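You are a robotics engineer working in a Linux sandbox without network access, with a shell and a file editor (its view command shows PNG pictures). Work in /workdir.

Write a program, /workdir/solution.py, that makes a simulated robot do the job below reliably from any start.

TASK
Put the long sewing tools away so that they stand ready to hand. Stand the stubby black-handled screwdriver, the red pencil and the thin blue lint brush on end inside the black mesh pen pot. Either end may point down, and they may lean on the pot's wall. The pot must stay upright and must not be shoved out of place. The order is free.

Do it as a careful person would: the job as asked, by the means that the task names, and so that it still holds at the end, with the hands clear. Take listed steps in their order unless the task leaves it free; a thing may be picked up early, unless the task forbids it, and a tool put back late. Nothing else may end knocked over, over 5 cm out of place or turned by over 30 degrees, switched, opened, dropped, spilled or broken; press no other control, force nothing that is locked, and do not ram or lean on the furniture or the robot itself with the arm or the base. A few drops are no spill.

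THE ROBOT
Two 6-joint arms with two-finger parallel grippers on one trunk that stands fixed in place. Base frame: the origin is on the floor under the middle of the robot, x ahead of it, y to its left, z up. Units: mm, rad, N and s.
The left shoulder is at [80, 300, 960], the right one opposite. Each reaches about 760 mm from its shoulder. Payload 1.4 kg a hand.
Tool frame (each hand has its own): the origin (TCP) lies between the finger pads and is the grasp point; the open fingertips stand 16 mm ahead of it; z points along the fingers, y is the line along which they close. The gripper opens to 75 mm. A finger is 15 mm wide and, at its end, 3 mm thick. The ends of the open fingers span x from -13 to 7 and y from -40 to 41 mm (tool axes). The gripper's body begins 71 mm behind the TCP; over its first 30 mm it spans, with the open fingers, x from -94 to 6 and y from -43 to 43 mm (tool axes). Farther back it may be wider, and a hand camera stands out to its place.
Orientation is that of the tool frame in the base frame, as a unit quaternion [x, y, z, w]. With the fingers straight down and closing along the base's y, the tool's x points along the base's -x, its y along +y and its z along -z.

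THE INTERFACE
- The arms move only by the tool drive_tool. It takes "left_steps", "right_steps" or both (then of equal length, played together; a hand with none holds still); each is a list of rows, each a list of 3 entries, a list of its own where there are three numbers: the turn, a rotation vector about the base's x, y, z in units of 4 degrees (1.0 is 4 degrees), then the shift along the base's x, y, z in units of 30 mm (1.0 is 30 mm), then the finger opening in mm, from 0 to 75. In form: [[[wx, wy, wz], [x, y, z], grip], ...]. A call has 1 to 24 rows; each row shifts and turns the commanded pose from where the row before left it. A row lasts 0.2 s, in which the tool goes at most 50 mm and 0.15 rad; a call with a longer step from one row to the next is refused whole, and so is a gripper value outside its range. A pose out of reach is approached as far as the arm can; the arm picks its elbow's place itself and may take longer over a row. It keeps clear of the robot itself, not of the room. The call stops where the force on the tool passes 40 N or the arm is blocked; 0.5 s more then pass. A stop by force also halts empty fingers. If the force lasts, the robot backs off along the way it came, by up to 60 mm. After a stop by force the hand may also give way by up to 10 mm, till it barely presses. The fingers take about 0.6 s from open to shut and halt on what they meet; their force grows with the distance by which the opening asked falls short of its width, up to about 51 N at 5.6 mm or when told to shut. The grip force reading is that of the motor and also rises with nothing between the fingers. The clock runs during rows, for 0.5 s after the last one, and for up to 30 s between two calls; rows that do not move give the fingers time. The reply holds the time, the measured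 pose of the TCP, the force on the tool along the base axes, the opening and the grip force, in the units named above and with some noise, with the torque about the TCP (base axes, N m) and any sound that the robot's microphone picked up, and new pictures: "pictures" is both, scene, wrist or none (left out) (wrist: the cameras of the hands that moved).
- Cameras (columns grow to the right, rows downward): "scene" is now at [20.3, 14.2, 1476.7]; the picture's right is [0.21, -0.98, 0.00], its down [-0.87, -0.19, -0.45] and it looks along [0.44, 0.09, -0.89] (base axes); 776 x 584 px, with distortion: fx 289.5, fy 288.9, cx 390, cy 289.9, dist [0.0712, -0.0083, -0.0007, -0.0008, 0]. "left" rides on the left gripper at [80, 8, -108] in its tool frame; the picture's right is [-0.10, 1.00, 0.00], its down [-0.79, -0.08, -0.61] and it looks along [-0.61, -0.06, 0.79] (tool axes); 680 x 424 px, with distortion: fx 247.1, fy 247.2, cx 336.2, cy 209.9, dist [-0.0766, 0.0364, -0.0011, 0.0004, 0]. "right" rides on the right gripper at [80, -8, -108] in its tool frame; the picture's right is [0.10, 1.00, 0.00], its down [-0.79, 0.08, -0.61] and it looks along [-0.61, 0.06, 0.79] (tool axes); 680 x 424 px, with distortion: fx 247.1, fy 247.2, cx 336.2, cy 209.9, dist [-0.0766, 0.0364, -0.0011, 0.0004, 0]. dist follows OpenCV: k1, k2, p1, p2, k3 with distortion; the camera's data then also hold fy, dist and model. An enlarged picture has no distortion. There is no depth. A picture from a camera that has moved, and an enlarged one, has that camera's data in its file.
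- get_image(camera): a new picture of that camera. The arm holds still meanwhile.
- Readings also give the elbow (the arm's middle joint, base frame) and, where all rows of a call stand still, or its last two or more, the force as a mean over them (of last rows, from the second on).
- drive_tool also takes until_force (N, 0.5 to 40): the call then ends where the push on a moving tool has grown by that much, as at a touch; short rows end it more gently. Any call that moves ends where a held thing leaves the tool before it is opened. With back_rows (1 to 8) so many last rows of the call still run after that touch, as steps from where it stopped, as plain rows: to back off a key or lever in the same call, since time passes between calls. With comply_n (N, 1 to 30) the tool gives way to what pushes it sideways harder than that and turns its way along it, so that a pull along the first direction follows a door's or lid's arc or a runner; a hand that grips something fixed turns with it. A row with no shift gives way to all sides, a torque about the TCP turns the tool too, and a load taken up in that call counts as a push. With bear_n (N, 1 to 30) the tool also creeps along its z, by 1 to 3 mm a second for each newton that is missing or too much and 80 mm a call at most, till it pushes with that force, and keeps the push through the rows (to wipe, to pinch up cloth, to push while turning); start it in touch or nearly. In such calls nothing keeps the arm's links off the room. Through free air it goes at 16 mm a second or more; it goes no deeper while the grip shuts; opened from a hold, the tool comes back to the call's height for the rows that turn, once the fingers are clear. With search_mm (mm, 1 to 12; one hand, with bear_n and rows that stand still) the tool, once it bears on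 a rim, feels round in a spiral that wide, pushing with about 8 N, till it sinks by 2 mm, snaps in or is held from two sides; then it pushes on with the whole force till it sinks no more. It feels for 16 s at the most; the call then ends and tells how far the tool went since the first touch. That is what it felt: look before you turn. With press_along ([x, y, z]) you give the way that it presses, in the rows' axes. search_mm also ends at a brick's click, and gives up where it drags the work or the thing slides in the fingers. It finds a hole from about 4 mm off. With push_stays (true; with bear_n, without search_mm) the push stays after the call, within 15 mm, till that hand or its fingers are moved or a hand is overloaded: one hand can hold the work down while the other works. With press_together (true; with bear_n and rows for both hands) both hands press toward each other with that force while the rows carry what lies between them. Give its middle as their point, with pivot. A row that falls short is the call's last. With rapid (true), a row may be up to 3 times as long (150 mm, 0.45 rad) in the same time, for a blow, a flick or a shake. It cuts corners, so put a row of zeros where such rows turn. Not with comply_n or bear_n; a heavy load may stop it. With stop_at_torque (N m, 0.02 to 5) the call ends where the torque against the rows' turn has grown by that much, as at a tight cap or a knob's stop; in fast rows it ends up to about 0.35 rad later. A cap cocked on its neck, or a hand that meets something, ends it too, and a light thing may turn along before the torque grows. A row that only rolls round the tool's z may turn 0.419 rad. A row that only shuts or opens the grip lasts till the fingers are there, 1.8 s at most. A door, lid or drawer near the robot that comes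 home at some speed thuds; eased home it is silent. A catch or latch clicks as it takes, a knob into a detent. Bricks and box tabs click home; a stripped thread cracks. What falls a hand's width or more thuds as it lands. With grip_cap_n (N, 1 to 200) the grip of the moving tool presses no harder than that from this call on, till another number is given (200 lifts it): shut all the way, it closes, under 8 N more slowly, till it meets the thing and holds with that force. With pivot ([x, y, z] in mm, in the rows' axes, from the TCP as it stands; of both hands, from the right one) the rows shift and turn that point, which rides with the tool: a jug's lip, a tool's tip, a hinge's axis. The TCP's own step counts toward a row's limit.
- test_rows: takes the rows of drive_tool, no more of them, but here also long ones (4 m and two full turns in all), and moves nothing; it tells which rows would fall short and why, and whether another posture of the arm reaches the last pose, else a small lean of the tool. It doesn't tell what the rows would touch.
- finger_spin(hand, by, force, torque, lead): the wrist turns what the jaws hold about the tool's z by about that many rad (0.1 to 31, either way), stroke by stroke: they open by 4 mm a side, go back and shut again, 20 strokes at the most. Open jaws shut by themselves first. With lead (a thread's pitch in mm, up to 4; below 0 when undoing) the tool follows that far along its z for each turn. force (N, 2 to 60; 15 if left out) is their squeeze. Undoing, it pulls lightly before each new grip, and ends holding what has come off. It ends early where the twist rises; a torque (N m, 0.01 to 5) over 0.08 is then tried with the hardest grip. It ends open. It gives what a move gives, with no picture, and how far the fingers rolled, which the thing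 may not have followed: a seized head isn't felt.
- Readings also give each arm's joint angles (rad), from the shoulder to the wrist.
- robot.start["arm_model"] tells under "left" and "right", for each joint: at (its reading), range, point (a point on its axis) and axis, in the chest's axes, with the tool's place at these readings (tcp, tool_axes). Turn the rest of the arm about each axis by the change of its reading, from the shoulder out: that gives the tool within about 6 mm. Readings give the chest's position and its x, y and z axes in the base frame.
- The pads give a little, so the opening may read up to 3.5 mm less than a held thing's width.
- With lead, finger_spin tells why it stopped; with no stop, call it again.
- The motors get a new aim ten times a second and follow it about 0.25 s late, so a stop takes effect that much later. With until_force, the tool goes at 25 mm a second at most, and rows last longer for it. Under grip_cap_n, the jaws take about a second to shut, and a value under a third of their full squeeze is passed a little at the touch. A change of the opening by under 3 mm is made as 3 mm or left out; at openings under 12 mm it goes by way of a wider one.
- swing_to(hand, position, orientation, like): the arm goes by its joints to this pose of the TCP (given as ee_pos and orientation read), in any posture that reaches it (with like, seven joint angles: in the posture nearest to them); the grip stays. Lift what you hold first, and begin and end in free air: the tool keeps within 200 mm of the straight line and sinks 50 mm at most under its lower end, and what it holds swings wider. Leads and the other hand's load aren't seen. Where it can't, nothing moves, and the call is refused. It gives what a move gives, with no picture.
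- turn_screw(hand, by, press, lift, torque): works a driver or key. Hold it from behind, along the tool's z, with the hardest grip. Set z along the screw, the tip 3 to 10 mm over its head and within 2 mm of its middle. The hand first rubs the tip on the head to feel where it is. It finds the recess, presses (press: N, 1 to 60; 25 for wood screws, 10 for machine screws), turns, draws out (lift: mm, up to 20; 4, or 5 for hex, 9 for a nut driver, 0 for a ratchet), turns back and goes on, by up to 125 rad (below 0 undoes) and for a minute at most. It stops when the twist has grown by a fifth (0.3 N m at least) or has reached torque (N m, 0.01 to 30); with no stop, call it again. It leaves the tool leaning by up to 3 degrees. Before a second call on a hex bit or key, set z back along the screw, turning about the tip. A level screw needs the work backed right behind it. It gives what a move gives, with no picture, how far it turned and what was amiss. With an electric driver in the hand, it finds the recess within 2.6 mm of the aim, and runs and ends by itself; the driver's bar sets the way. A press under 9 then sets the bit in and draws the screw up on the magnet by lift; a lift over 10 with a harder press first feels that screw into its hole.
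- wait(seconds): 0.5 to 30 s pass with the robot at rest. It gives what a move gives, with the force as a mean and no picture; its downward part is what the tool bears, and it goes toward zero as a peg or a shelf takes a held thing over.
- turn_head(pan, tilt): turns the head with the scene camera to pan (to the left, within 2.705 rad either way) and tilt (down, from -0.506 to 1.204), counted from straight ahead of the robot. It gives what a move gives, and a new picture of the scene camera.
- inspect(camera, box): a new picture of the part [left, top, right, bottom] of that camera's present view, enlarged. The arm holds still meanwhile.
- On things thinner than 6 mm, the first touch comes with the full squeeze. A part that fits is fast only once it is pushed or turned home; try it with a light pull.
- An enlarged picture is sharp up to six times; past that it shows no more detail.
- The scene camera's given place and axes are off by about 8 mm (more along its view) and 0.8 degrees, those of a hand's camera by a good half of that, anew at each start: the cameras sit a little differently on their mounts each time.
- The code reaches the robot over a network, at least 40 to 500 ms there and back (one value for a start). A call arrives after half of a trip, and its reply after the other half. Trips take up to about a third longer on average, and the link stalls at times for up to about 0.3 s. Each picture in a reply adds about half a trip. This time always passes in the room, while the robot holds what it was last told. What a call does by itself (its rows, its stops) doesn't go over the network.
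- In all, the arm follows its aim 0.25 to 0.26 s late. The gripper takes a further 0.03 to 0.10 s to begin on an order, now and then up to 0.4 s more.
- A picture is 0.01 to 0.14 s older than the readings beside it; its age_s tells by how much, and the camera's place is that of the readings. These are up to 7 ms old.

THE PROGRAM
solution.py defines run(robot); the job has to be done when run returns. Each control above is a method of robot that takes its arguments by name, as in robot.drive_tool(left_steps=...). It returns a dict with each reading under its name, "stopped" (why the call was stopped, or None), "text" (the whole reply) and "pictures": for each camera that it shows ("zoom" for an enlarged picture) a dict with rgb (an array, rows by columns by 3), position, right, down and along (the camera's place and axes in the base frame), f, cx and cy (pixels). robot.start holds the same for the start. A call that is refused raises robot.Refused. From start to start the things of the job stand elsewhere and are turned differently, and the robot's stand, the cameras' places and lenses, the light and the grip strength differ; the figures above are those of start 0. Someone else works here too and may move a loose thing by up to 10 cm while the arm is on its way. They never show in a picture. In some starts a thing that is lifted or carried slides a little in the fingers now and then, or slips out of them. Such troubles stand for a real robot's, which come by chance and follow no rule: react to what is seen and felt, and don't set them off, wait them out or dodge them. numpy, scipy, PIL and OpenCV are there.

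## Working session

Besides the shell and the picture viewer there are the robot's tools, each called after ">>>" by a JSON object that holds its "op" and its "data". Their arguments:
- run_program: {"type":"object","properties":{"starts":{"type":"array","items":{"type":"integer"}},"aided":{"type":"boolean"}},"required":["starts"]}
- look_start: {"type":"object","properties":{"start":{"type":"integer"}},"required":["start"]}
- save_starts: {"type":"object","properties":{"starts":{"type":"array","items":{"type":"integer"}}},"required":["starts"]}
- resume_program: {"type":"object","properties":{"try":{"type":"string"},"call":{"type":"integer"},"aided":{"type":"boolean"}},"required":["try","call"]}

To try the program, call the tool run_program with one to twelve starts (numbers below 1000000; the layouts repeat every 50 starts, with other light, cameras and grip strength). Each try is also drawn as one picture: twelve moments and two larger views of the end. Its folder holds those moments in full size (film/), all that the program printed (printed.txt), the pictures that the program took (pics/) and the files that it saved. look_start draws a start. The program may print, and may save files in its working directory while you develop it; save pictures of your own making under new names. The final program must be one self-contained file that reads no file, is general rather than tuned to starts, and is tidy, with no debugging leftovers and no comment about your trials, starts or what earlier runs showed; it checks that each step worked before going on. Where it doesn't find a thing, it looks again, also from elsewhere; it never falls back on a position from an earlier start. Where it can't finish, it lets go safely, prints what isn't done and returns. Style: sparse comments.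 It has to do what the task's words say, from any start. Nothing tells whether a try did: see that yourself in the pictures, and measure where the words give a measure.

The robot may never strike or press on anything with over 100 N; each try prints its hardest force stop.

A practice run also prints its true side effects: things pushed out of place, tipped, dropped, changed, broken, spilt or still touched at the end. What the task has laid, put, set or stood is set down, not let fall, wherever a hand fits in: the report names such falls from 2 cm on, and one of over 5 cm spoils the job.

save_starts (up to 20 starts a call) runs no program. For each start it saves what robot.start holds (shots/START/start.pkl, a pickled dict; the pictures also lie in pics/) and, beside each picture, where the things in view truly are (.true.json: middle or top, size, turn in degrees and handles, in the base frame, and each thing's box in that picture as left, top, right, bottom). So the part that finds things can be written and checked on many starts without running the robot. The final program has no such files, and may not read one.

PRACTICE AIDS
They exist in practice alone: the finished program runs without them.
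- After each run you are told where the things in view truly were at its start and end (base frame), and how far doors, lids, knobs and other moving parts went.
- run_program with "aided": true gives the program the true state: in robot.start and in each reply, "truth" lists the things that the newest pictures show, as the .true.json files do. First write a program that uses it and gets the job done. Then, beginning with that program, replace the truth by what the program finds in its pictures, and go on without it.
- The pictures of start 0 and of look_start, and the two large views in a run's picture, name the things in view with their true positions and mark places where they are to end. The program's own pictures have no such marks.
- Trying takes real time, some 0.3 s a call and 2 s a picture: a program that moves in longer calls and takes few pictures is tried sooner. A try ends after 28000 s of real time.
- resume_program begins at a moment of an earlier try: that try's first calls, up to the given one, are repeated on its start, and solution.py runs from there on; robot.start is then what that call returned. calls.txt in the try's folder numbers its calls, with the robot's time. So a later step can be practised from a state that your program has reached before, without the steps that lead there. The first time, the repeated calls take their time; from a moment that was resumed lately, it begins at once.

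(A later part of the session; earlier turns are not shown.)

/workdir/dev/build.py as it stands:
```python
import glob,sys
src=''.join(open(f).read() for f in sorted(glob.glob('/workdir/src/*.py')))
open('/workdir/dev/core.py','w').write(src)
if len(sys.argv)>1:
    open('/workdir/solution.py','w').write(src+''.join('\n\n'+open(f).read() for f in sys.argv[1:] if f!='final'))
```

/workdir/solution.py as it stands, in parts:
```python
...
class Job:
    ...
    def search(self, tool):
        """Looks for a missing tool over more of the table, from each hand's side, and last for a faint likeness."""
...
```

```bash
cd /workdir; cat src/d_arm.py src/e_job.py
```

```text
# ---------------------------------------------------------------- moving

GRIP_FORCE = 25
# Joint angles of a free left arm: out of the head's way, with the hand's camera on the table's middle.
LOOKOUTS = np.array([[0.7, -0.23, 1.96, 0.54, -1.23, 1.76], [0.55, -0.3, 1.7, 0.75, -0.95, 1.7]])


class Setback(Exception):
    """A step went wrong; the job goes on from a fresh look."""


class Arm:
    def __init__(self, robot, side):
        self.robot, self.side = robot, side
        self._read(robot.start)
        self.command, self.grip = self.pose, 75.0
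        self.whole = View(robot.start["pictures"][side], 300)
        self.lens = Pose(self.pose.local(self.whole.camera.p), self.pose.R.T @ self.whole.camera.R)
        self.mount, self.mount_score = np.zeros(3), 0.3
        self.lookouts = [forward(side, q) for q in LOOKOUTS * (1 if side == "left" else MIRROR)]
        self.table = TABLE + 4  # its height by this arm's readings
        self.grasp = self.tool = self.held = None

    def _read(self, reply):
        self.pose = Pose(np.array(reply[f"{self.side}_ee_pos"], float),
                         Rotation.from_quat(reply[f"{self.side}_orientation"]).as_matrix())
        self.opening = reply[f"{self.side}_width"]
        self.borne = reply[f"{self.side}_ft_force"][2]

    def balls(self):
        hand = hand_balls(self.opening)
        return np.vstack([hand, self.tool.balls(self.held)]) if self.tool else hand

    def is_holding(self):
        return self.tool is not None and 0.6 * self.grasp.width - 2.5 < self.opening < self.grasp.width + 5

    def follow(self, poses, grips=None):
        """Sends the poses as rows, each with its opening or else with the present one."""
        grips = itertools.repeat(self.grip) if grips is None else grips
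        steps = [(step, grip) for a, b, grip in zip([self.command] + poses, poses, grips)
                 for step in a.steps_to(b, 40, 0.14)]
        for first in range(0, len(steps), 24):
            part = [(self.command, None)] + steps[first:first + 24]
            rows = [[(rotvec(b.R @ a.R.T) / (4 * DEG)).tolist(), ((b.p - a.p) / 30).tolist(), float(grip)]
                    for (a, _), (b, grip) in zip(part, part[1:])]
            reply = self.robot.drive_tool(**{f"{self.side}_steps": rows}, grip_cap_n=GRIP_FORCE)
            self._read(reply)
            self.command = self.pose if reply["stopped"] else part[-1][0]
            if self.tool and not self.is_holding():
                name, self.tool = self.tool.name, None
                raise Setback(f"the {name} is not in the fingers")
            if reply["stopped"]:
                raise Setback(reply["stopped"])

        self.grip = opening
        self.follow([self.command] * 2)

    def close_in(self, width):
        """Narrows the fingers of a leaning hand on something thin, keeping the lower one on the table."""
        across = self.pose.R[:, 1]
        shift = -np.sign(across[2]) * (self.opening - width) / 2 * across * (0.7, 0.7, 1.1)
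        shares = np.arange(1, 7) / 6
        self.follow([self.command.shifted(share * shift) for share in shares],
                    self.opening + shares * (width + 9 - self.opening))

    def line(self, goal, step=12.0):
        self.follow(self.command.steps_to(goal, step, 0.06))

    def shift(self, by, step=12.0):
        self.line(self.command.shifted(by), step)

    def travel(self, goal, scene=None):
        """Goes by the joints, arching over the table and the pot, with a load kept back from the table's edge."""
        start, stop = inverse(self.side, self.command), inverse(self.side, goal)
        balls, edge = self.balls(), scene.edge() if self.tool else None

        def path(arch, bulge, shares):
            joints = start + shares[:, None] * (stop - start)
            humps = np.sin(np.pi / 2 * np.minimum(4 * np.minimum(shares, 1 - shares), 1))
            joints[:, 1] -= arch * humps
            return [forward(self.side, q).shifted(bulge * hump * X) for q, hump in zip(joints, humps)]

        def gap(pose):
            there = placed(balls, pose)
            return min(gap_to_table(there) - 10, scene.gap(there, self.tool) if scene else np.inf)

        def fault(arch, bulge):
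            shares = np.linspace(0, 1, 31)
            poses = path(arch, bulge, shares)
            gaps = np.array([gap(pose) for pose in poses])
            wanted = np.minimum(40, np.minimum(gaps[0] + 120 * shares, gaps[-1] + 120 * (1 - shares)) - 4)
            total = max((wanted - gaps).max(), 0) + (40 if self.tool else 1) * arch + bulge / 200
            if self.tool:
                inland = np.array([pose.place(self.held.at(self.tool.rest))[0] for pose in poses]) - edge
                strain = min(joint_room(self.side, poses[0], poses[-1]), 0.04) - joint_room(self.side, *poses)
                total += 0.1 * np.maximum(EDGE_ROOM - inland, 0).mean() + 300 * max(strain, 0)
            return total

        arch, bulge = min(itertools.product(0.8 * np.linspace(0, 1, 11) ** 1.5, range(0, 121 if self.tool else 1, 30)),
                          key=lambda shape: fault(*shape))
        fine = np.linspace(0, 1, 121)
        poses = path(arch, bulge, fine)
        least = np.abs(stop - start).max() / 11
        rows = np.cumsum([0] + [max(norm(b.p - a.p) / 28, norm(rotvec(b.R @ a.R.T)) / 0.1, least)
                                for a, b in zip(poses, poses[1:])])
        count = int(rows[-1]) + 3
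        pace = np.minimum(np.minimum(np.arange(1, count + 1), np.arange(count, 0, -1)), 3) / 3
        done = np.cumsum(pace) / pace.sum() * rows[-1]
        self.follow(path(arch, bulge, np.interp(done, rows, fine)))

    def reach(self, goal, point, tolerance=2.0, tries=5):
        """Moves straight until the readings show that point of the hand at its goal, short of overstretching."""
        for attempt in range(tries):
            error = goal.place(point) - self.pose.place(point)
            rotation = rotvec(goal.R @ self.pose.R.T) * (attempt < 2)
            if norm(error) < tolerance and norm(rotation) < 2 * DEG:
                return
            aims = [self.command.turned(turn(share * rotation), self.command.place(point)).shifted(share * error)
                    for share in (1, 0.75, 0.5, 0.25)]
            self.line(max(aims, key=lambda aim: min(joint_room(self.side, aim), -0.025)))

    def lower(self, point, path, height, step=4.0):
        """Brings the point down to that height, the hand following path(z); True if something bears it before."""
        stalled, axes = 0.0, path(self.pose.place(point)[2]).R
        while stalled < (7 if self.borne > 2.5 else 15):
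            here = self.pose.place(point)
            if here[2] < height + 1:
                return False
            drop = min(step, max(here[2] - height, 3))
            now, then = path(here[2]), path(here[2] - drop)
            drift = np.clip((now.place(point) - here) * (X + Y) * (0.6 if stalled < 3 else 0), -3, 3)
            turned, axes = self.command.turned(then.R @ axes.T, self.command.place(point)), then.R
            self.line(turned.shifted(then.place(point) - now.place(point) + drift))
            sunk = here[2] - self.pose.place(point)[2]
            stalled = stalled + drop - max(sunk, 0) if sunk < 0.4 * drop else 0.0
        return True

    def touch_down(self, point, goal):
        """Lowers the hand from above its goal until the table bears it; False if it doesn't."""
        height = goal.place(point)[2]
        self.reach(goal.shifted(38 * Z), point, 3.0, 3)
        self.shift(-14 * Z)
        if not self.lower(point, lambda z: goal.shifted((z - height) * Z), height - 25):
            return False
        self.table = (self.table + np.clip(self.fingertip_level(), TABLE - 6, TABLE + 14)) / 2
        return True

    def lift(self, height, step=12.0):
        """Goes up, and toward the shoulder as far as the arm is overstretched."""
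        inward = unit((arm_root(self.side) - self.command.p) * (X + Y))
        goals = [self.command.shifted(height * Z + back * inward) for back in range(0, 41, 5)]
        self.line(max(goals, key=lambda goal: min(joint_room(self.side, goal), 0)), step)

    def let_go(self, opening):
        """Opens, gives the tool time to settle, and draws the fingers off it backward and upward."""
        self.tool = None
        self.set_grip(opening)
        self.follow([self.command] * 3)
        self.shift(32 * unit(Z - self.pose.R[:, 2]), 6.0)
        self.lift(42)

    def fingertip_level(self):
        return self.pose.place(np.vstack(finger_points(self.opening, [FINGER_END])))[:, 2].min()

    def camera(self):
        return Pose(self.pose.place(self.lens.p), self.pose.R @ self.lens.R)

    def look(self, distance, calibrate=False):
        view = View(self.robot.get_image(camera=self.side)["pictures"][self.side], distance)
        view.camera = self.camera()
        if calibrate:
            mount, score = fit_mount(view, self.pose, self.opening)
            if score > self.mount_score:
                self.mount, self.mount_score = mount, score
        view.camera = view.camera.shifted(self.pose.R @ self.mount)
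        view.hide_hand(self.pose, self.opening)
        return view

    def zoom(self, points):
        self.whole.camera = self.camera()
        return zoom(self.robot, self.side, self.whole, points)


# ---------------------------------------------------------------- the job

POT_LIKENESS = 0.18  # the least score of a pot that counts as seen


class Job:
    def __init__(self, robot):
        self.robot = robot
        self.arms = {side: Arm(robot, side) for side in SIDES}
        self.head = self.scene = None
        self.gazes = itertools.cycle([(0.0, 0.95), (0.0, 0.85), (0.3, 0.9), (-0.3, 0.9)])
        self.offset = np.zeros(3)  # from the head's positions to the arms'
        self.offsets = []          # as measured at each tool
        self.doubted = {}          # tool: where the head saw it before a hand saw it elsewhere
        self.inserted = {}         # tool: which end went down
        self.failed = []           # grasps that did not work

    # ------------------------------------------------------------ looking

    def turn_head(self):
        pan, tilt = next(self.gazes)
        self.head = View(self.robot.turn_head(pan=pan, tilt=tilt)["pictures"]["scene"], 850)

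    def zoom(self, points):
        view = zoom(self.robot, "scene", self.head, points - self.offset)
        view.camera = view.camera.shifted(self.offset)
        return view

    def side_view(self, arm, radius, height):
        """The room about the pot from a free hand's camera, set to agree with the head; None if it isn't seen."""
        for _ in arm.lookouts:
            self.park(arm)
            seen = self.scene.foot
            for doubt in (72, 8):
                view = arm.zoom(column(seen, radius + doubt, -doubt / 2, height + doubt / 2))
                seen, tilt, score = find_tilted_pot(view, seen, doubt)
            if score > POT_LIKENESS:
                view.camera = view.camera.turned(turn(-tilt), seen + POT_TOP).shifted(self.scene.foot - seen)
                return view
            arm.lookouts.reverse()
        return None

    def locate_pot(self, view, reach):
        """Finds the pot again within reach of its last place; returns how far it has moved."""
        foot, score = find_pot(view, table_spots(self.scene.foot, reach, reach, 4, TABLE))
        if score < POT_LIKENESS:
            raise Setback("the pot is not to be seen")
        moved, self.scene.foot = norm(foot - self.scene.foot), foot
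        return moved

    def find_contents(self, views):
        """Notes how the tools that were put into the pot stand in it."""
        scene, views = self.scene, copy.deepcopy([view for view in views if view])
        for view in views:
            hide_rim_and_floor(view, scene.foot)
        for tool, way in self.inserted.items():
            rod, _ = find_standing(views, tool, way, scene.foot)
            if rod:
                scene.standing[tool] = rod.shifted(-scene.foot)

    def survey(self, far=760, wide=450):
        """Looks over the table for the pot, the tools and the free room; returns the region searched."""
        self.settle()
        views = [self.zoom(grid([290, far], [-60 * sign, wide * sign], [TABLE, POT_RIM])) for sign in (1, -1)]
        region = [(far + 290) / 2, 0], (far - 290) / 2, wide
        foot, score = max((find_pot(view, table_spots(*region, 5, TABLE)) for view in views), key=lambda f: f[1])
        if score < POT_LIKENESS:
            self.turn_head()
            raise Setback("the pot is not to be seen")
        self.scene = Scene(views, foot, self.scene.standing if self.scene else {})
        if self.inserted:
            above = self.zoom(column(foot, 60, 0, 180))
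            self.locate_pot(above, 12)
            self.find_contents([above] + [self.side_view(arm, 50, 160) for arm in self.arms.values()])
        for view in views:
            self.find_tools(view, region)
        return region

    def trust(self, tool, seen):
        """Shifts all that the head sees so that it agrees with a hand's sighting of a tool."""
        by = (seen.at(tool.rest) - self.scene.lying[tool].at(tool.rest)) * (X + Y)
        self.offset = self.offset + by
        self.offsets.append(self.offset)
        self.scene.shift(by)
        self.scene.lying[tool] = tool.resting(seen)

    def settle(self):
        """Returns from the last sighting's offset to the usual one."""
        if self.offsets:
            usual = np.median(self.offsets, 0)
            self.scene.shift(usual - self.offset)
            self.offset = usual

    def find_tools(self, view, region, tools=TOOLS[::-1], demand=1.0):
        """Notes the tools that lie on the table in this view; what one tool explains is hidden from the next."""
        scene = self.scene
        view.hide(column(scene.foot, POT_OUTER, 0, POT_RIM - TABLE))
        for tool, rod in scene.standing.items():
            view.hide_tool(tool, rod.shifted(scene.foot))
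        for tool in tools:
            rod, score = find_lying(view, tool, table_spots(*region, 3, TABLE + tool.axis_height), (0, 2 * np.pi))
            if score > 0.28 * tool.half * demand ** 2 and is_plain(view, tool, rod, 0.33 * demand, 0.5 * demand):
                view.hide_tool(tool, rod)
                if score > scene.scores.get(tool, 0):
                    scene.lying[tool], scene.scores[tool] = rod, score
                    scene.standing.pop(tool, None)

    def search(self, tool):
        """Looks for a missing tool over more of the table, from each hand's side, and last for a faint likeness."""
        self.turn_head()
        region = self.survey(860, 560)
        views = self.scene.views
        for arm in self.arms.values():
            if tool in self.scene.lying or tool in self.scene.standing:
                return
            view = self.side_view(arm, 260, 100)
            if view:
                self.find_tools(view, region, [tool])
                views = views + [view]
        if tool not in self.scene.lying and tool not in self.inserted:
            for view in views:
                self.find_tools(view, region, [tool], 0.6)

    # ------------------------------------------------------------ on the table

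    def park(self, arm):
        if norm(arm.command.p - arm.lookouts[0].p) > 5:
            arm.travel(arm.lookouts[0], self.scene)
        if arm.grip > 0:
            arm.set_grip(0.0)  # open fingers hide part of the camera's view

    def other(self, arm):
        return next(other for other in self.arms.values() if other is not arm)

    def spot_from_above(self, arm, grasp):
        """Hovers over a lying tool and corrects the scene by what the hand's camera shows."""
        tool, rod = grasp.tool, self.scene.lying[grasp.tool]
        arm.grip = VIEWING
        arm.travel(grasp.hover(rod, self.scene), self.scene)
        view = arm.look(200, calibrate=True)
        spots = table_spots(rod.c, 46, 46, 2, arm.table + tool.axis_height)
        seen, _ = find_lying(view, tool, spots, bearing(rod.d) + np.array([-20, 21]) * DEG)
        if not is_plain(view, tool, seen, 0.25, 0.35):
            raise Setback(f"the {tool.name} is not where it was")
        by_head = (rod.at(tool.rest) - self.offset)[:2]
        is_off = norm((seen.at(tool.rest) - rod.at(tool.rest))[:2]) > np.clip(grasp.gap(rod, self.scene) - 8, 14, 24)
        if is_off and norm(by_head - self.doubted.get(tool, np.inf)) > 5:
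            self.doubted[tool] = by_head
            self.failed.pop()
            raise Setback(f"the {tool.name} may have been moved")
        self.trust(tool, seen)

    def straddle(self, arm, grasp, leeway):
        """Sets the open fingers on the table on both sides of the tool; returns its pose as seen from there."""
        tool, rod = grasp.tool, self.scene.lying[grasp.tool]
        arm.grip, skid = grasp.opening, np.zeros(3)
        for attempt in range(4):
            if attempt:
                arm.lift(36)
            goal = grasp.pose(rod).shifted(-skid)
            if joint_room(arm.side, goal) < -0.025:
                raise Setback(f"the {tool.name} is out of this hand's reach")
            if not arm.touch_down(grasp.tip, goal):
                raise Setback("the fingers did not find the table")
            view, here = arm.look(150), arm.pose.place(grasp.tip)
            seen, _ = fit_lying(view, tool, tool.resting(rod, arm.fingertip_level()))
            if not is_plain(view, tool, seen, 0.14, 0.3):
                raise Setback(f"the {tool.name} is not between the fingers")
            along, across = (np.array([seen.d, np.cross(Z, seen.d)]) @ ((seen.at(grasp.station) - here) * (X + Y)))
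            is_between = abs(across) < (8 if abs(grasp.lean) < 10 * DEG else 6)
            if is_between and abs(along) < leeway * (1 + attempt / 3):
                return seen
            rod = seen if is_between else seen.shifted(((rod.c - seen.c) @ seen.d) * seen.d)
            skid = 0.5 * (here - goal.place(grasp.tip)) * (X + Y)
        raise Setback(f"the fingers do not get around the {tool.name}")

    def pick(self, arm, grasp, leeway):
        """Takes the tool under the hand, within leeway of the grasp's station, and lifts it a little."""
        tool = grasp.tool
        rod = self.straddle(arm, grasp, leeway)
        if abs(grasp.lean) > 10 * DEG and not tool.fat:
            arm.close_in(grasp.width)
        arm.set_grip(0.0)
        held = rod.within(arm.pose)
        arm.grasp, arm.tool, arm.held = grasp, tool, Rod(held.c * (X + Z), unit(held.d * (X + Z)))
        self.inserted.pop(tool, None)
        arm.lift(60, 9.0)

    def lay(self, arm, lie):
        """Sets the held tool down on the table."""
        grasp = arm.grasp.level()
        goal = grasp.pose(lie)
        arm.travel(goal.shifted(HOVER * Z), self.scene)
        arm.touch_down(grasp.tip, goal)
        arm.let_go(grasp.opening)

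    def rake(self, arm, stroke, lie):
        """Draws the tool under the hand over the table."""
        rod = self.scene.lying[stroke.tool]
        pull, arm.grip = lie.c - rod.c, stroke.opening
        if not arm.touch_down(stroke.tip, stroke.pose(rod)):
            raise Setback("the fingers did not find the table")
        arm.shift(pull + 35 * unit(pull) - 0.08 * norm(pull) * Z, 6.0)
        arm.line(arm.pose.shifted(-5 * unit(pull)))
        arm.lift(70)

    # ------------------------------------------------------------ at the pot

    def wait_by_pot(self, arm):
        """Carries the tool to just short of the pot; returns the hand's heading and the pot from two sides."""
        scene = self.scene
        for _ in range(4):
            yaw = plan_heading(arm.side, arm.tool, arm.held, scene, -0.03)
            if yaw is None:
                raise Setback("the pot is out of this hand's reach")
            arm.travel(approach(arm.side, yaw, lower_end(arm.tool, arm.held)[1], scene.foot, scene.edge()), scene)
            above = self.zoom(np.vstack([column(scene.foot, 150, 0, 100), scene.foot + 230 * Z]))
            moved = self.locate_pot(above, 112)
            beside = self.side_view(self.other(arm), 55, 220) if moved < 20 else None
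            if beside:
                if moved > 4:
                    self.find_contents([above, beside])
                return yaw, [above, beside]
        raise Setback("the pot is not seen from two sides")

    def line_up(self, arm, blocked):
        """Brings the tool over the pot; returns its way in and the pot's foot in the arm's readings, or None."""
        tool, scene = arm.tool, self.scene
        yaw, earlier = self.wait_by_pot(arm)
        foot, height = scene.foot, OVER_POT + 32
        entry = plan_entry(arm.side, tool, arm.held, yaw, scene, foot, blocked)
        arm.line(entry.pose(foot, height + 12), 15.0)
        for _ in range(4):
            arm.reach(entry.pose(foot, height), entry.end, 3.0, 3)
            views = [zoom_again(self.robot, view) for view in earlier]
            if self.locate_pot(views[0], 112) > 4:
                break
            for view, before in zip(views, earlier):
                view.show_change(before)
            seen, score = fit_carried(views, tool, arm.held, arm.pose.shifted(scene.foot - foot))
            if score < 3:
                self.other(arm).lookouts.reverse()
                break
            arm.held = arm.held.pivoted(FINGER_END * Z, seen.d @ arm.pose.R)
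            foot = scene.foot + arm.pose.place(arm.held.c) - seen.c
            entry, height = plan_entry(arm.side, tool, arm.held, yaw, scene, foot, blocked), OVER_POT
            if norm(entry.pose(foot, height).p - arm.pose.p) < 9:
                return entry, foot
        else:
            return entry, foot
        arm.lift(30)
        return None, None

    def insert(self, arm):
        """Stands the held tool in the pot."""
        tool, blocked = arm.tool, []

        def descend(height, step):
            floor = foot[2] + entry.spot[2]
            return arm.lower(entry.end, lambda z: entry.pose(foot, z - floor), floor + height, step)

        self.settle()
        for _ in range(5):
            entry, foot = self.line_up(arm, blocked)
            if entry is None:
                continue
            arm.reach(entry.pose(foot, OVER_POT), entry.end, 2.0, 4)
            if not descend(16, 7.0):
                descend(6 if tool.fat else 2, 4.0)
            if arm.pose.place(entry.end)[2] - entry.aim(foot, 0)[2] < 16:
                self.inserted[tool] = lower_end(tool, arm.held)[0]
                arm.let_go(44 if arm.fingertip_level() > POT_RIM + 15 else arm.opening + (9 if tool.fat else 14))
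                return
            blocked.append(entry.aim(0, 70))
            arm.line(entry.pose(foot, OVER_POT + 30))
        raise Setback(f"the {tool.name} does not go down into the pot")

    # ------------------------------------------------------------ the whole

    def reaching_sides(self, tool):
        """The arms that get the tool into the pot with ease, or else at all."""
        held = pot_grasps(tool, SIDES, tool.pitches)[0].held()
        choices = ([side for side in SIDES if plan_heading(side, tool, held, self.scene, least) is not None]
                   for least in (0.1, 0.05, 0.0))
        return next((sides for sides in choices if sides), [])

    def advance(self, tool):
        """Puts the tool into the pot, or first to where it is easier to take."""
        for _ in range(3):
            task = tool, self.scene, self.reaching_sides(tool), self.failed
            grasp, lie = plan_pot_grasp(*task), None
            if grasp is None:
                grasp, lie = plan_shift(*task)
            if grasp is None:
                raise Setback(f"no hand reaches the {tool.name} and the pot")
            arm = self.arms[grasp.side]
            self.park(self.other(arm))
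            self.failed.append(grasp)
            self.spot_from_above(arm, grasp)
            if grasp.room(self.scene.lying[tool]) > 0.015 and grasp.gap(self.scene.lying[tool], self.scene) > 3:
                break
        if lie is None:
            self.pick(arm, grasp, 3.5 if tool.fat else 7)
            self.insert(arm)
        elif isinstance(grasp, Stroke):
            self.rake(arm, grasp, plan_pull(grasp, self.scene) or lie)
        else:
            self.pick(arm, grasp, 7 if tool.fat else 15)
            self.lay(arm, plan_lie(grasp, free_lies(tool, self.scene, task[2]), self.scene) or lie)
        self.failed.clear()

    def clear_hands(self):
        """Sets down whatever is still held and parks both arms."""
        for arm in self.arms.values():
            if arm.tool:
                balls = placed(arm.balls(), arm.pose)
                if self.scene.pot_gap(balls) < 10:
                    arm.lift(max(POT_RIM + 40 - balls[:, 2].min(), 0))
                lies = free_lies(arm.tool, self.scene, self.reaching_sides(arm.tool) or SIDES)
                self.lay(arm, plan_lie(arm.grasp, lies, self.scene) or self.scene.lying[arm.tool])
            elif self.scene and (arm.fingertip_level() < TABLE + 36
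                                 or self.scene.pot_gap(placed(arm.balls(), arm.pose)) < 10):
                arm.let_go(max(arm.opening, 20))
            self.park(arm)

    def work(self):
        """Returns the tools that are not seen to stand in the pot."""
        tries = Counter()
        for _ in range(60):
            try:
                self.clear_hands()
                if self.head is None:
                    self.turn_head()
                self.survey()
                tool = next((tool for tool in TOOLS if tool not in self.scene.standing and tries[tool] < 16), None)
                if tool is None:
                    break
                tries[tool] += 1
                if tool not in self.scene.lying:
                    self.search(tool)
                    tries[tool] += 5 * (tool not in self.scene.lying)
                if tool in self.scene.lying:
                    self.advance(tool)
            except (Setback, self.robot.Refused) as setback:
                print(f"Trying again: {setback}")
        return [tool for tool in TOOLS if not self.scene or tool not in self.scene.standing]


def run(robot):
    left_over = Job(robot).work()
    for tool in left_over:
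        print(f"Not done: the {tool.name} is not seen to stand in the pot.")
    if not left_over:
        print("All three tools stand in the pot.")
```

```bash
cd /workdir; cat dev/hook.py | head -80; python3 dev/build.py dev/hook.py; python3 -c "import ast;ast.parse(open('solution.py').read())"; ls runs | tail -5
```

```text
import pickle as _pk, traceback as _tb
np.set_printoptions(precision=1, suppress=True)
_T, _V, _L, _S = [], [], [], {'n': 0, 'depth': 0, 'truth': {}, 't': 0}
_NAME = {'screwdriver': 'stubby screwdriver', 'lint brush': 'lint brush', 'pencil': 'pencil'}
def _say(*a):
    _T.append(f"[{_S['n']}] " + ' '.join(f'{x:.2f}' if isinstance(x, float) else str(x) for x in a))
    if _S.get('live'): open('trace.txt', 'a').write(_T[-1] + '\n')
_D = []
def _flush(keep):
    while len(_V) > keep:
        v = _V.pop(0)
        e = cv2.Canny((v.maps[..., 3] * 255).astype(np.uint8), 50, 100); im = v.im.copy(); im[e > 0] = (255, 200, 0)
        cv2.imwrite(f'v{v.id:02d}.jpg', im, [cv2.IMWRITE_JPEG_QUALITY, 88])
        _D.append(dict(n=v.n, args=getattr(v, 'args', None), distance=v.distance, camera=(v.camera.p, v.camera.R), truth=v.truth, pic={**v.pic, 'rgb': cv2.imencode('.png', v.pic['rgb'])[1]}))
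class _Robot:
    def __init__(s, r): s._r = r; s.Refused = r.Refused; s.start = r.start; s._note('start', {}, r.start)
    def _note(s, n, k, r):
        for t in r.get('truth') or []: _S['truth'][t['name']] = t
        _L.append((_S['n'], n, k, {a: b for a, b in r.items() if a not in ('pictures',)}))
        if r.get('stopped'): _say('STOPPED', r['stopped'][:150])
        for line in r.get('text', '').split('\n'):
            if 'sound' in line or 'thud' in line or 'heard' in line: _say('SOUND', line)
    def __getattr__(s, n):
        def f(**k):
            _S['n'] += 1; r = getattr(s._r, n)(**k); s._note(n, k, r); return r
        return f
_vi = View.__init__
def _vinit(s, picture, distance):
    if _S.get('live'): _flush(7)
    _vi(s, picture, distance); s.id = len(_V) + len(_D); s.pic = picture; s.distance = distance; s.im = picture['rgb'][..., ::-1].copy(); s.n = _S['n']; s.truth = dict(_S['truth']); _V.append(s)
View.__init__ = _vinit
def _poly(v, pts, col): cv2.polylines(v.im, [np.round(np.clip(v.project(pts), -3000, 3000) * 8).astype(np.int32)], False, col, 1, cv2.LINE_AA, 3)
def _rod(v, tool, rod, col=(0, 255, 0)):
    s, r = np.array(tool.profile).T; a = unit(np.cross(rod.d, rod.c - v.camera.p))
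    _poly(v, np.vstack([rod.at(s) + r[:, None] * a, (rod.at(s) - r[:, None] * a)[::-1], rod.at(s[:1]) + r[0] * a]), col)
def _pot(v, f):
    for h, r in ((98, 40.5), (0, 40.5)): _poly(v, f + h * Z + r * heading(np.arange(41) * 9 * DEG), (0, 255, 255))
def _tr(name):
    t = _S['truth'].get(name); return f"true {t['centre']} yaw {t['yaw']} tilt {t['tilt']}" if t else ''
def _wrap(name, after):
    f = globals()[name]
    def g(*a, **k):
        _S['depth'] += 1
        try: r = f(*a, **k)
        finally: _S['depth'] -= 1
        if _S['depth'] == 0: after(r, *a)
        return r
    globals()[name] = g
def _rodfit(name):
    def after(r, v, tool, *a):
        if name == 'find_lying' and r[0] is not None and v.pic.get('dist') is None and not is_plain(v, tool, r[0], 0.29, 0.5): return
        if r[0] is None:
            if v.pic.get('dist') is not None or name == 'find_standing': _say(name, f'v{v.id}', tool.name, None, float(r[1]))
            return
        extra = ''
        if name in ('fit_slide', 'fit_hanging', 'fit_lying'):
            _rod(v, tool, a[0], (255, 0, 255)); extra = f'moved {r[0].c - a[0].c} {rotvec(Rotation.align_vectors(r[0].d[None], a[0].d[None])[0].as_matrix()) / DEG}'
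        _rod(v, tool, r[0]); _say(name, f'v{v.id}', tool.name, r[0].c, f'yaw {bearing(r[0].d) / DEG:.0f} tilt {np.arccos(abs(r[0].d[2])) / DEG:.0f} score {r[1]:.1f} q', *map(float, tool_quality(v, tool, r[0])), extra, _tr(_NAME[tool.name]) if name in ('find_standing', 'find_lying') else '')
    return after
for _n in ('find_lying', 'fit_lying'): _wrap(_n, _rodfit(_n))
def _carried(r, views, tool, held, hand):
    a, b = held.carried(hand), r[0]; e = lower_end(tool, held)[0] * tool.half
    for v in views:
        v.im[..., 2] = np.maximum(v.im[..., 2], (v.maps[..., 0] + .5) * 160); _rod(v, tool, a, (255, 0, 255)); _rod(v, tool, b); v.args = (tool.name, held.c, held.d, hand.p, hand.R)
    t = _S['truth']; err = b.c - _S['job'].scene.foot - (np.array(t[_NAME[tool.name]]['centre']) - np.array(t['pen pot']['centre'][:2] + [780])) if t else ''
    _say('carried', f'v{views[0].id}', 'score', float(r[1]), 'turn', (np.cross(a.d, b.d) @ hand.R) / DEG, 'tip moved', b.at(e) - a.at(e), 'ERR', err)
def _standing(r, views, tool, way, foot):
    if r[0]:
        for v in views: _rod(v, tool, r[0])
    t = _S['truth']; err = r[0].c - foot - (np.array(t[_NAME[tool.name]]['centre']) - np.array(t['pen pot']['centre'][:2] + [780])) if t and r[0] else ''
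    _say('standing', [v.id for v in views], tool.name, 'score', float(r[1]), *((r[0].c - foot, 'lean', round(np.arccos(abs(r[0].d[2])) / DEG), [round(float(tool_score(v, tool, r[0].c[None], r[0].d[None])[0])) for v in views]) if r[0] else ()), 'ERR', err)
    for v in views: _S.setdefault('feet', {})[v.id] = foot
_wrap('find_standing', _standing)
def _tilted(r, v, foot, reach):
    for h in (98, 0): _poly(v, r[0] + POT_TOP + ((h - 98) * Z + 40.5 * heading(np.arange(41) * 9 * DEG)) @ turn(r[1]).T, (0, 255, 255))
    _say('side', f'v{v.id}', r[0] - foot, r[1][:2] / DEG, float(r[2]))
_wrap('find_tilted_pot', _tilted)
_ji = Job.__init__
Job.__init__ = lambda s, r: (_S.update(job=s), _ji(s, r))[1]
_wrap('fit_carried', _carried)
040_start35
041_start135
041_start185
041_start35
041_start85
```

>>> {"op": "run_program", "data": {"starts": [235,82,87,74,84]}}

```text
start 235: the program ran to its end; ended at 878 s after 424 calls; force stops 0; side effects: none; picture: runs/042_start235/film.png
truly, at the start (base frame, mm): stubby screwdriver middle [517.0, -166.0, 796.0], turned 20.0 degrees; pen pot middle [539.0, 33.0, 829.0], turned -170.0 degrees; pencil middle [648.0, 29.0, 784.0], turned -94.0 degrees; lint brush middle [601.0, -335.0, 784.0], turned 124.0 degrees; marking chalk middle [774.0, 261.0, 783.0], turned -70.0 degrees; calico swatch middle [774.0, -233.0, 780.0], its own corners [[707.0, -181.0, 781.0], [711.0, -280.0, 780.0], [840.0, -282.0, 780.0], [835.0, -184.0, 781.0]], 100% lying open; marking chalk middle [771.0, 189.0, 783.0], turned -20.0 degrees; denim swatch middle [773.0, -94.0, 781.0], its own corners [[721.0, -28.0, 781.0], [700.0, -124.0, 781.0], [824.0, -157.0, 781.0], [845.0, -61.0, 781.0]], 100% lying open
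truly, at the end (base frame, mm): stubby screwdriver middle [539.0, 51.0, 831.0], turned 68.0 degrees; pen pot middle [539.0, 33.0, 829.0], turned -170.0 degrees; pencil middle [557.0, 26.0, 857.0], turned 17.0 degrees; lint brush middle [547.0, 31.0, 835.0], turned -103.0 degrees
truly, parts that move: front machine threader grip turns from 0 (shut) to 10 (open) degrees: -0 at the start, -0 to -0 on the way, -0 at the end; front machine needle bar slides from 0 (shut) to 32 (open) mm: 0 at the start, 0 to 0 on the way, 0 at the end; front machine presser foot slides from 0 (shut) to 9 (open) mm: -0 at the start, -0 to -0 on the way, -0 at the end; tweezers leg turns from 0 (shut) to 3 (open) degrees: -0 at the start, -0 to -0 on the way, -0 at the end; front machine tension dial turns from 0 (shut) to 200 (open) degrees: 80 at the start, 80 to 80 on the way, 80 at the end; front machine reverse lever slides from 0 (shut) to 13 (open) mm: -0 at the start, -0 to -0 on the way, -0 at the end; front machine stitch length dial turns from 0 (shut) to 120 (open) degrees: 40 at the start, 40 to 40 on the way, 40 at the end; front machine take-up lever slides from 0 (shut) to 46 (open) mm: 0 at the start, 0 to 0 on the way, 0 at the end
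Trying again: the screwdriver may have been moved
Trying again: the screwdriver is not in the fingers
Trying again: the pencil is not where it was
All three tools stand in the pot.

start 82: the program ran to its end; ended at 478 s after 289 calls; force stops 0; side effects: none; picture: runs/042_start82/film.png
truly, at the start (base frame, mm): stubby screwdriver middle [509.0, -266.0, 796.0], turned -19.0 degrees; pen pot middle [584.0, -28.0, 829.0], turned -161.0 degrees; pencil middle [617.0, 220.0, 784.0], turned 46.0 degrees; lint brush middle [635.0, -288.0, 784.0], turned -9.0 degrees; marking chalk middle [774.0, 311.0, 783.0], turned -70.0 degrees; marking chalk middle [771.0, 239.0, 783.0], turned -20.0 degrees; calico swatch middle [774.0, -183.0, 780.0], its own corners [[707.0, -131.0, 781.0], [711.0, -230.0, 780.0], [840.0, -232.0, 780.0], [835.0, -134.0, 781.0]], 100% lying open; cotton swatch middle [783.0, 97.0, 780.0], its own corners [[729.0, 162.0, 780.0], [711.0, 65.0, 782.0], [836.0, 34.0, 780.0], [854.0, 131.0, 780.0]], 100% lying open
truly, at the end (base frame, mm): stubby screwdriver middle [587.0, -11.0, 832.0], turned 72.0 degrees; pen pot middle [584.0, -28.0, 829.0], turned -161.0 degrees; pencil middle [565.0, -29.0, 856.0], turned -33.0 degrees; lint brush middle [582.0, -26.0, 834.0], turned -130.0 degrees
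truly, parts that move: front machine bobbin cover slides from 0 (shut) to 32 (open) mm: 0 at the start, 0 to 0 on the way, 0 at the end; front machine threader grip turns from 0 (shut) to 10 (open) degrees: -0 at the start, -0 to -0 on the way, -0 at the end; front machine presser foot slides from 0 (shut) to 9 (open) mm: -0 at the start, -0 to -0 on the way, -0 at the end; tweezers leg turns from 0 (shut) to 3 (open) degrees: -0 at the start, -0 to -0 on the way, -0 at the end; front machine tension dial turns from 0 (shut) to 200 (open) degrees: 80 at the start, 80 to 80 on the way, 80 at the end
All three tools stand in the pot.

start 87: the program ran to its end; ended at 550 s after 327 calls; force stops 0; side effects: none; picture: runs/042_start87/film.png
truly, at the start (base frame, mm): stubby screwdriver middle [439.0, -160.0, 796.0], turned -96.0 degrees; pen pot middle [590.0, 142.0, 829.0], turned -50.0 degrees; pencil middle [456.0, 168.0, 784.0], turned -50.0 degrees; lint brush middle [552.0, -126.0, 784.0], turned -135.0 degrees; marking chalk middle [724.0, 311.0, 783.0], turned -70.0 degrees; marking chalk middle [721.0, 239.0, 783.0], turned -20.0 degrees; calico swatch middle [724.0, -183.0, 780.0], its own corners [[657.0, -131.0, 781.0], [661.0, -230.0, 780.0], [790.0, -232.0, 780.0], [785.0, -134.0, 781.0]], 100% lying open; cotton swatch middle [733.0, 97.0, 780.0], its own corners [[679.0, 162.0, 780.0], [661.0, 65.0, 782.0], [786.0, 34.0, 780.0], [804.0, 131.0, 780.0]], 100% lying open; denim swatch middle [723.0, -44.0, 781.0], its own corners [[671.0, 22.0, 781.0], [650.0, -74.0, 781.0], [774.0, -107.0, 781.0], [795.0, -11.0, 781.0]], 100% lying open
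truly, at the end (base frame, mm): stubby screwdriver middle [595.0, 129.0, 831.0], turned -40.0 degrees; pen pot middle [590.0, 142.0, 829.0], turned -51.0 degrees; pencil middle [609.0, 147.0, 857.0], turned 152.0 degrees; lint brush middle [592.0, 143.0, 836.0], turned 51.0 degrees
truly, parts that move: front machine tension dial turns from 0 (shut) to 200 (open) degrees: 80 at the start, 80 to 80 on the way, 80 at the end
All three tools stand in the pot.

start 74: the program ran to its end; ended at 330 s after 244 calls; force stops 0; side effects: none; picture: runs/042_start74/film.png
truly, at the start (base frame, mm): stubby screwdriver middle [388.0, -265.0, 796.0], turned 54.0 degrees; pen pot middle [544.0, 67.0, 829.0], turned -156.0 degrees; pencil middle [416.0, 73.0, 784.0], turned -78.0 degrees; lint brush middle [513.0, -265.0, 784.0], turned -116.0 degrees; marking chalk middle [674.0, 311.0, 783.0], turned -70.0 degrees; marking chalk middle [671.0, 239.0, 783.0], turned -20.0 degrees; calico swatch middle [674.0, -183.0, 780.0], its own corners [[607.0, -131.0, 781.0], [611.0, -230.0, 780.0], [740.0, -232.0, 780.0], [735.0, -134.0, 781.0]], 100% lying open; cotton swatch middle [683.0, 97.0, 780.0], its own corners [[629.0, 162.0, 780.0], [611.0, 65.0, 782.0], [736.0, 34.0, 780.0], [754.0, 131.0, 780.0]], 100% lying open; denim swatch middle [673.0, -44.0, 781.0], its own corners [[621.0, 22.0, 781.0], [600.0, -74.0, 781.0], [724.0, -107.0, 781.0], [745.0, -11.0, 781.0]], 100% lying open; empty parts tray middle [790.0, 270.0, 789.0], turned -90.0 degrees; front machine bobbin cover middle [796.0, -452.0, 861.0], slid to 0.0 (shut 0.0, open 32.0); bobbin middle [797.0, -450.0, 853.0], turned -90.0 degrees; front machine threader grip middle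 [826.0, -428.0, 917.0], turned to -0.0 degrees (shut 0.0, open 10.0)
truly, at the end (base frame, mm): stubby screwdriver middle [546.0, 83.0, 832.0], turned 83.0 degrees; pen pot middle [544.0, 67.0, 829.0], turned -156.0 degrees; pencil middle [551.0, 50.0, 857.0], turned -39.0 degrees; lint brush middle [547.0, 66.0, 834.0], turned -115.0 degrees; front machine take-up lever middle [791.0, -469.0, 1047.0], slid to 0.0 (shut 0.0, open 46.0); front machine tension dial middle [808.0, -512.0, 1073.0], turned to 80.0 degrees (shut 0.0, open 200.0); front machine stitch dial middle [746.0, -658.0, 1010.0], turned to 0.0 degrees (shut 0.0, open 180.0); front machine bobbin winder middle [806.0, -628.0, 1076.0], slid to 0.0 (shut 0.0, open 10.0); front machine stitch length dial middle [746.0, -658.0, 944.0], turned to 40.0 degrees (shut 0.0, open 120.0); marking chalk middle [674.0, 311.0, 783.0], turned -70.0 degrees; front machine needle bar middle [830.0, -450.0, 930.0], slid to 0.0 (shut 0.0, open 32.0); front machine threader grip middle [826.0, -428.0, 917.0], turned to -0.0 degrees (shut 0.0, open 10.0)
truly, parts that move: front machine bobbin cover slides from 0 (shut) to 32 (open) mm: 0 at the start, 0 to 0 on the way, 0 at the end; front machine threader grip turns from 0 (shut) to 10 (open) degrees: -0 at the start, -0 to -0 on the way, -0 at the end; front machine stitch dial turns from 0 (shut) to 180 (open) degrees: 0 at the start, 0 to 0 on the way, 0 at the end; front machine stitch length dial turns from 0 (shut) to 120 (open) degrees: 40 at the start, 40 to 40 on the way, 40 at the end; front machine needle bar slides from 0 (shut) to 32 (open) mm: 0 at the start, 0 to 0 on the way, 0 at the end; front machine tension dial turns from 0 (shut) to 200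 (open) degrees: 80 at the start, 80 to 80 on the way, 80 at the end; front machine bobbin winder slides from 0 (shut) to 10 (open) mm: 0 at the start, 0 to 0 on the way, 0 at the end; front machine presser foot slides from 0 (shut) to 9 (open) mm: -0 at the start, -0 to -0 on the way, -0 at the end
All three tools stand in the pot.

start 84: the program ran to its end; ended at 359 s after 245 calls; force stops 0; side effects: none; picture: runs/042_start84/film.png
truly, at the start (base frame, mm): stubby screwdriver middle [443.0, -224.0, 796.0], turned -80.0 degrees; pen pot middle [481.0, 23.0, 829.0], turned -18.0 degrees; pencil middle [533.0, 197.0, 784.0], turned 118.0 degrees; lint brush middle [531.0, -169.0, 784.0], turned 130.0 degrees; marking chalk middle [671.0, 289.0, 783.0], turned -20.0 degrees; marking chalk middle [674.0, 361.0, 783.0], turned -70.0 degrees; calico swatch middle [674.0, -133.0, 780.0], its own corners [[607.0, -81.0, 781.0], [611.0, -180.0, 780.0], [740.0, -182.0, 780.0], [735.0, -84.0, 781.0]], 100% lying open; cotton swatch middle [683.0, 147.0, 780.0], its own corners [[629.0, 212.0, 780.0], [611.0, 115.0, 782.0], [736.0, 84.0, 780.0], [754.0, 181.0, 780.0]], 100% lying open; empty parts tray middle [790.0, 320.0, 789.0], turned -90.0 degrees; front machine bobbin cover middle [796.0, -402.0, 861.0], slid to 0.0 (shut 0.0, open 32.0); bobbin middle [797.0, -400.0, 853.0], turned -90.0 degrees; denim swatch middle [673.0, 6.0, 781.0], its own corners [[621.0, 72.0, 781.0], [600.0, -24.0, 781.0], [724.0, -57.0, 781.0], [745.0, 39.0, 781.0]], 100% lying open; front machine threader grip middle [826.0, -378.0, 917.0], turned to -0.0 degrees (shut 0.0, open 10.0); front machine take-up lever middle [791.0, -419.0, 1047.0], slid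 to 0.0 (shut 0.0, open 46.0); front machine needle bar middle [830.0, -400.0, 930.0], slid to 0.0 (shut 0.0, open 32.0); tweezers leg middle [808.0, -486.0, 865.0], turned to -0.0 degrees (shut 0.0, open 3.0)
truly, at the end (base frame, mm): stubby screwdriver middle [492.0, 35.0, 832.0], turned 19.0 degrees; pen pot middle [481.0, 23.0, 829.0], turned -18.0 degrees; pencil middle [464.0, 21.0, 870.0], turned 174.0 degrees; lint brush middle [480.0, 24.0, 834.0], turned -112.0 degrees; front machine tension dial middle [808.0, -462.0, 1073.0], turned to 80.0 degrees (shut 0.0, open 200.0); front machine stitch dial middle [746.0, -608.0, 1010.0], turned to 0.0 degrees (shut 0.0, open 180.0); front machine stitch length dial middle [746.0, -608.0, 944.0], turned to 40.0 degrees (shut 0.0, open 120.0); front machine bobbin winder middle [806.0, -578.0, 1076.0], slid to 0.0 (shut 0.0, open 10.0); marking chalk middle [674.0, 361.0, 783.0], turned -70.0 degrees; front machine reverse lever middle [745.0, -608.0, 890.0], slid to -0.0 (shut 0.0, open 13.0)
truly, parts that move: front machine bobbin cover slides from 0 (shut) to 32 (open) mm: 0 at the start, 0 to 0 on the way, 0 at the end; front machine threader grip turns from 0 (shut) to 10 (open) degrees: -0 at the start, -0 to -0 on the way, -0 at the end; front machine take-up lever slides from 0 (shut) to 46 (open) mm: 0 at the start, 0 to 0 on the way, 0 at the end; front machine needle bar slides from 0 (shut) to 32 (open) mm: 0 at the start, 0 to 0 on the way, 0 at the end; tweezers leg turns from 0 (shut) to 3 (open) degrees: -0 at the start, -0 to -0 on the way, -0 at the end; front machine tension dial turns from 0 (shut) to 200 (open) degrees: 80 at the start, 80 to 80 on the way, 80 at the end; front machine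 stitch dial turns from 0 (shut) to 180 (open) degrees: 0 at the start, 0 to 0 on the way, 0 at the end; front machine stitch length dial turns from 0 (shut) to 120 (open) degrees: 40 at the start, 40 to 40 on the way, 40 at the end
All three tools stand in the pot.
```

```bash
cd /workdir; grep -n -i "again\|SOUND\|STOP\|setback\|not in\|advance\|plan_" runs/042_start235/trace.txt | cut -c1-220 | head -50
```

```text
8:[11] SETBACK the screwdriver may have been moved
20:[36] STOPPED stopped in row 6 (right hand): the held thing left the tool; the commanded pose is now the measured one
21:[36] SETBACK the screwdriver is not in the fingers
134:[291] SETBACK the pencil is not where it was
```

View /workdir/runs/042_start235/film.png

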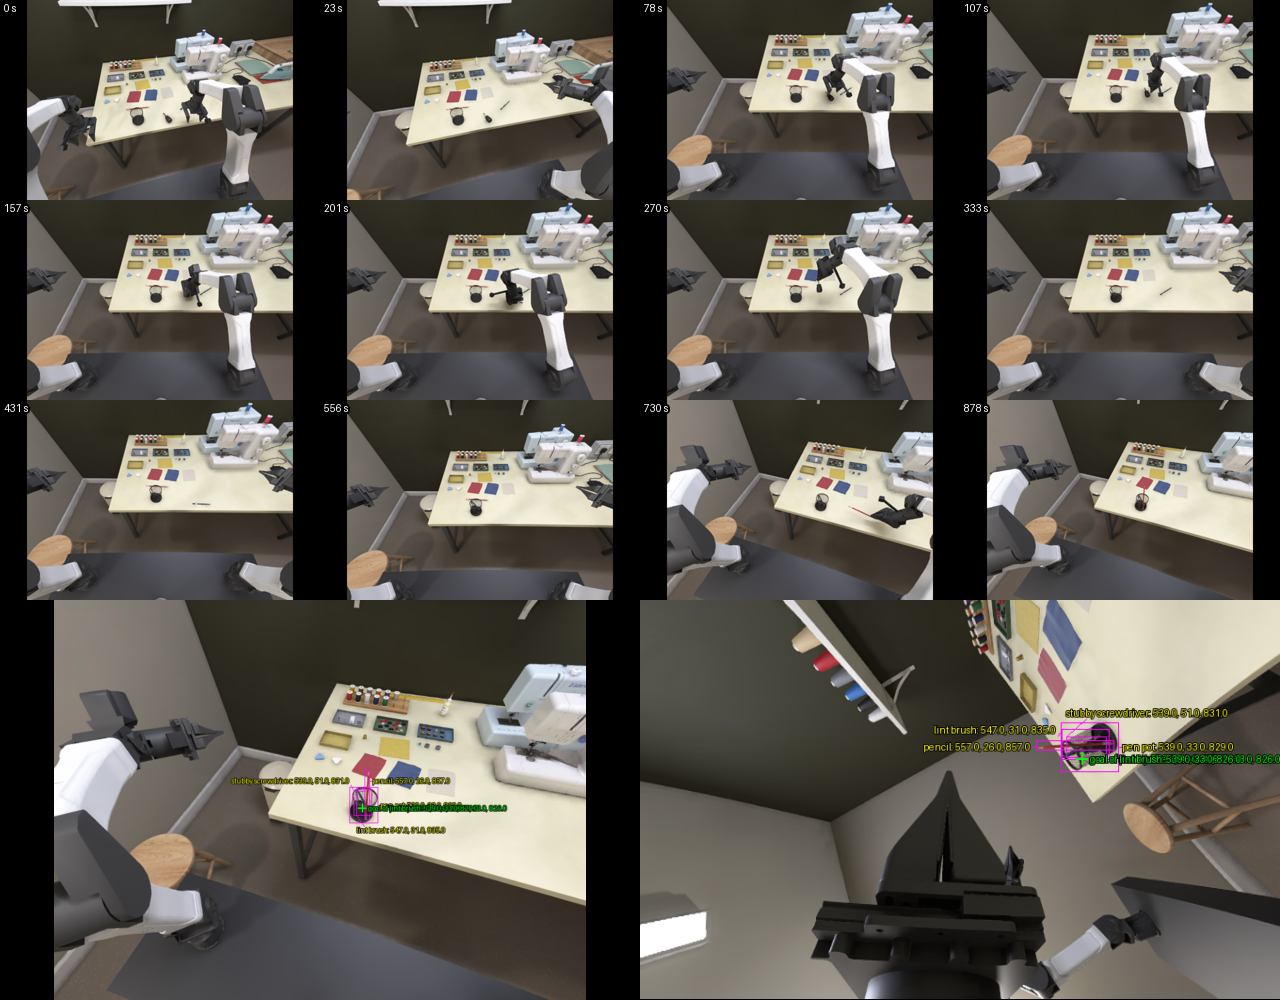

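```bash
cd /workdir; cp -r src src_v7; python3 dev/build.py final; cp solution.py solution_v7_final.py; wc -l solution.py; awk 'length>120{print FILENAME": "FNR}' solution.py; python3 -m pyflakes solution.py 2>&1 | head; python3 - <<'E'
import ast,re,collections
s=open('solution.py').read(); t=ast.parse(s)
names=[]
for n in ast.walk(t):
    if isinstance(n,(ast.FunctionDef,ast.ClassDef)): names.append(n.name)
    if isinstance(n,ast.Name) and isinstance(n.ctx,ast.Store): names.append(n.id)
    if isinstance(n,ast.Attribute) and isinstance(n.ctx,ast.Store): names.append(n.attr)
    if isinstance(n,ast.arg): names.append(n.arg)
print([n for n in set(names) if len(re.findall(r'\b'+n+r'\b',s))<2])
print([l for l in s.split('\n') if re.search(r'open\(|truth|pickle|imwrite|trial|start \d',l)])
E
```

```text
1489 solution.py
python3.13: No module named pyflakes
['run']
[]
```

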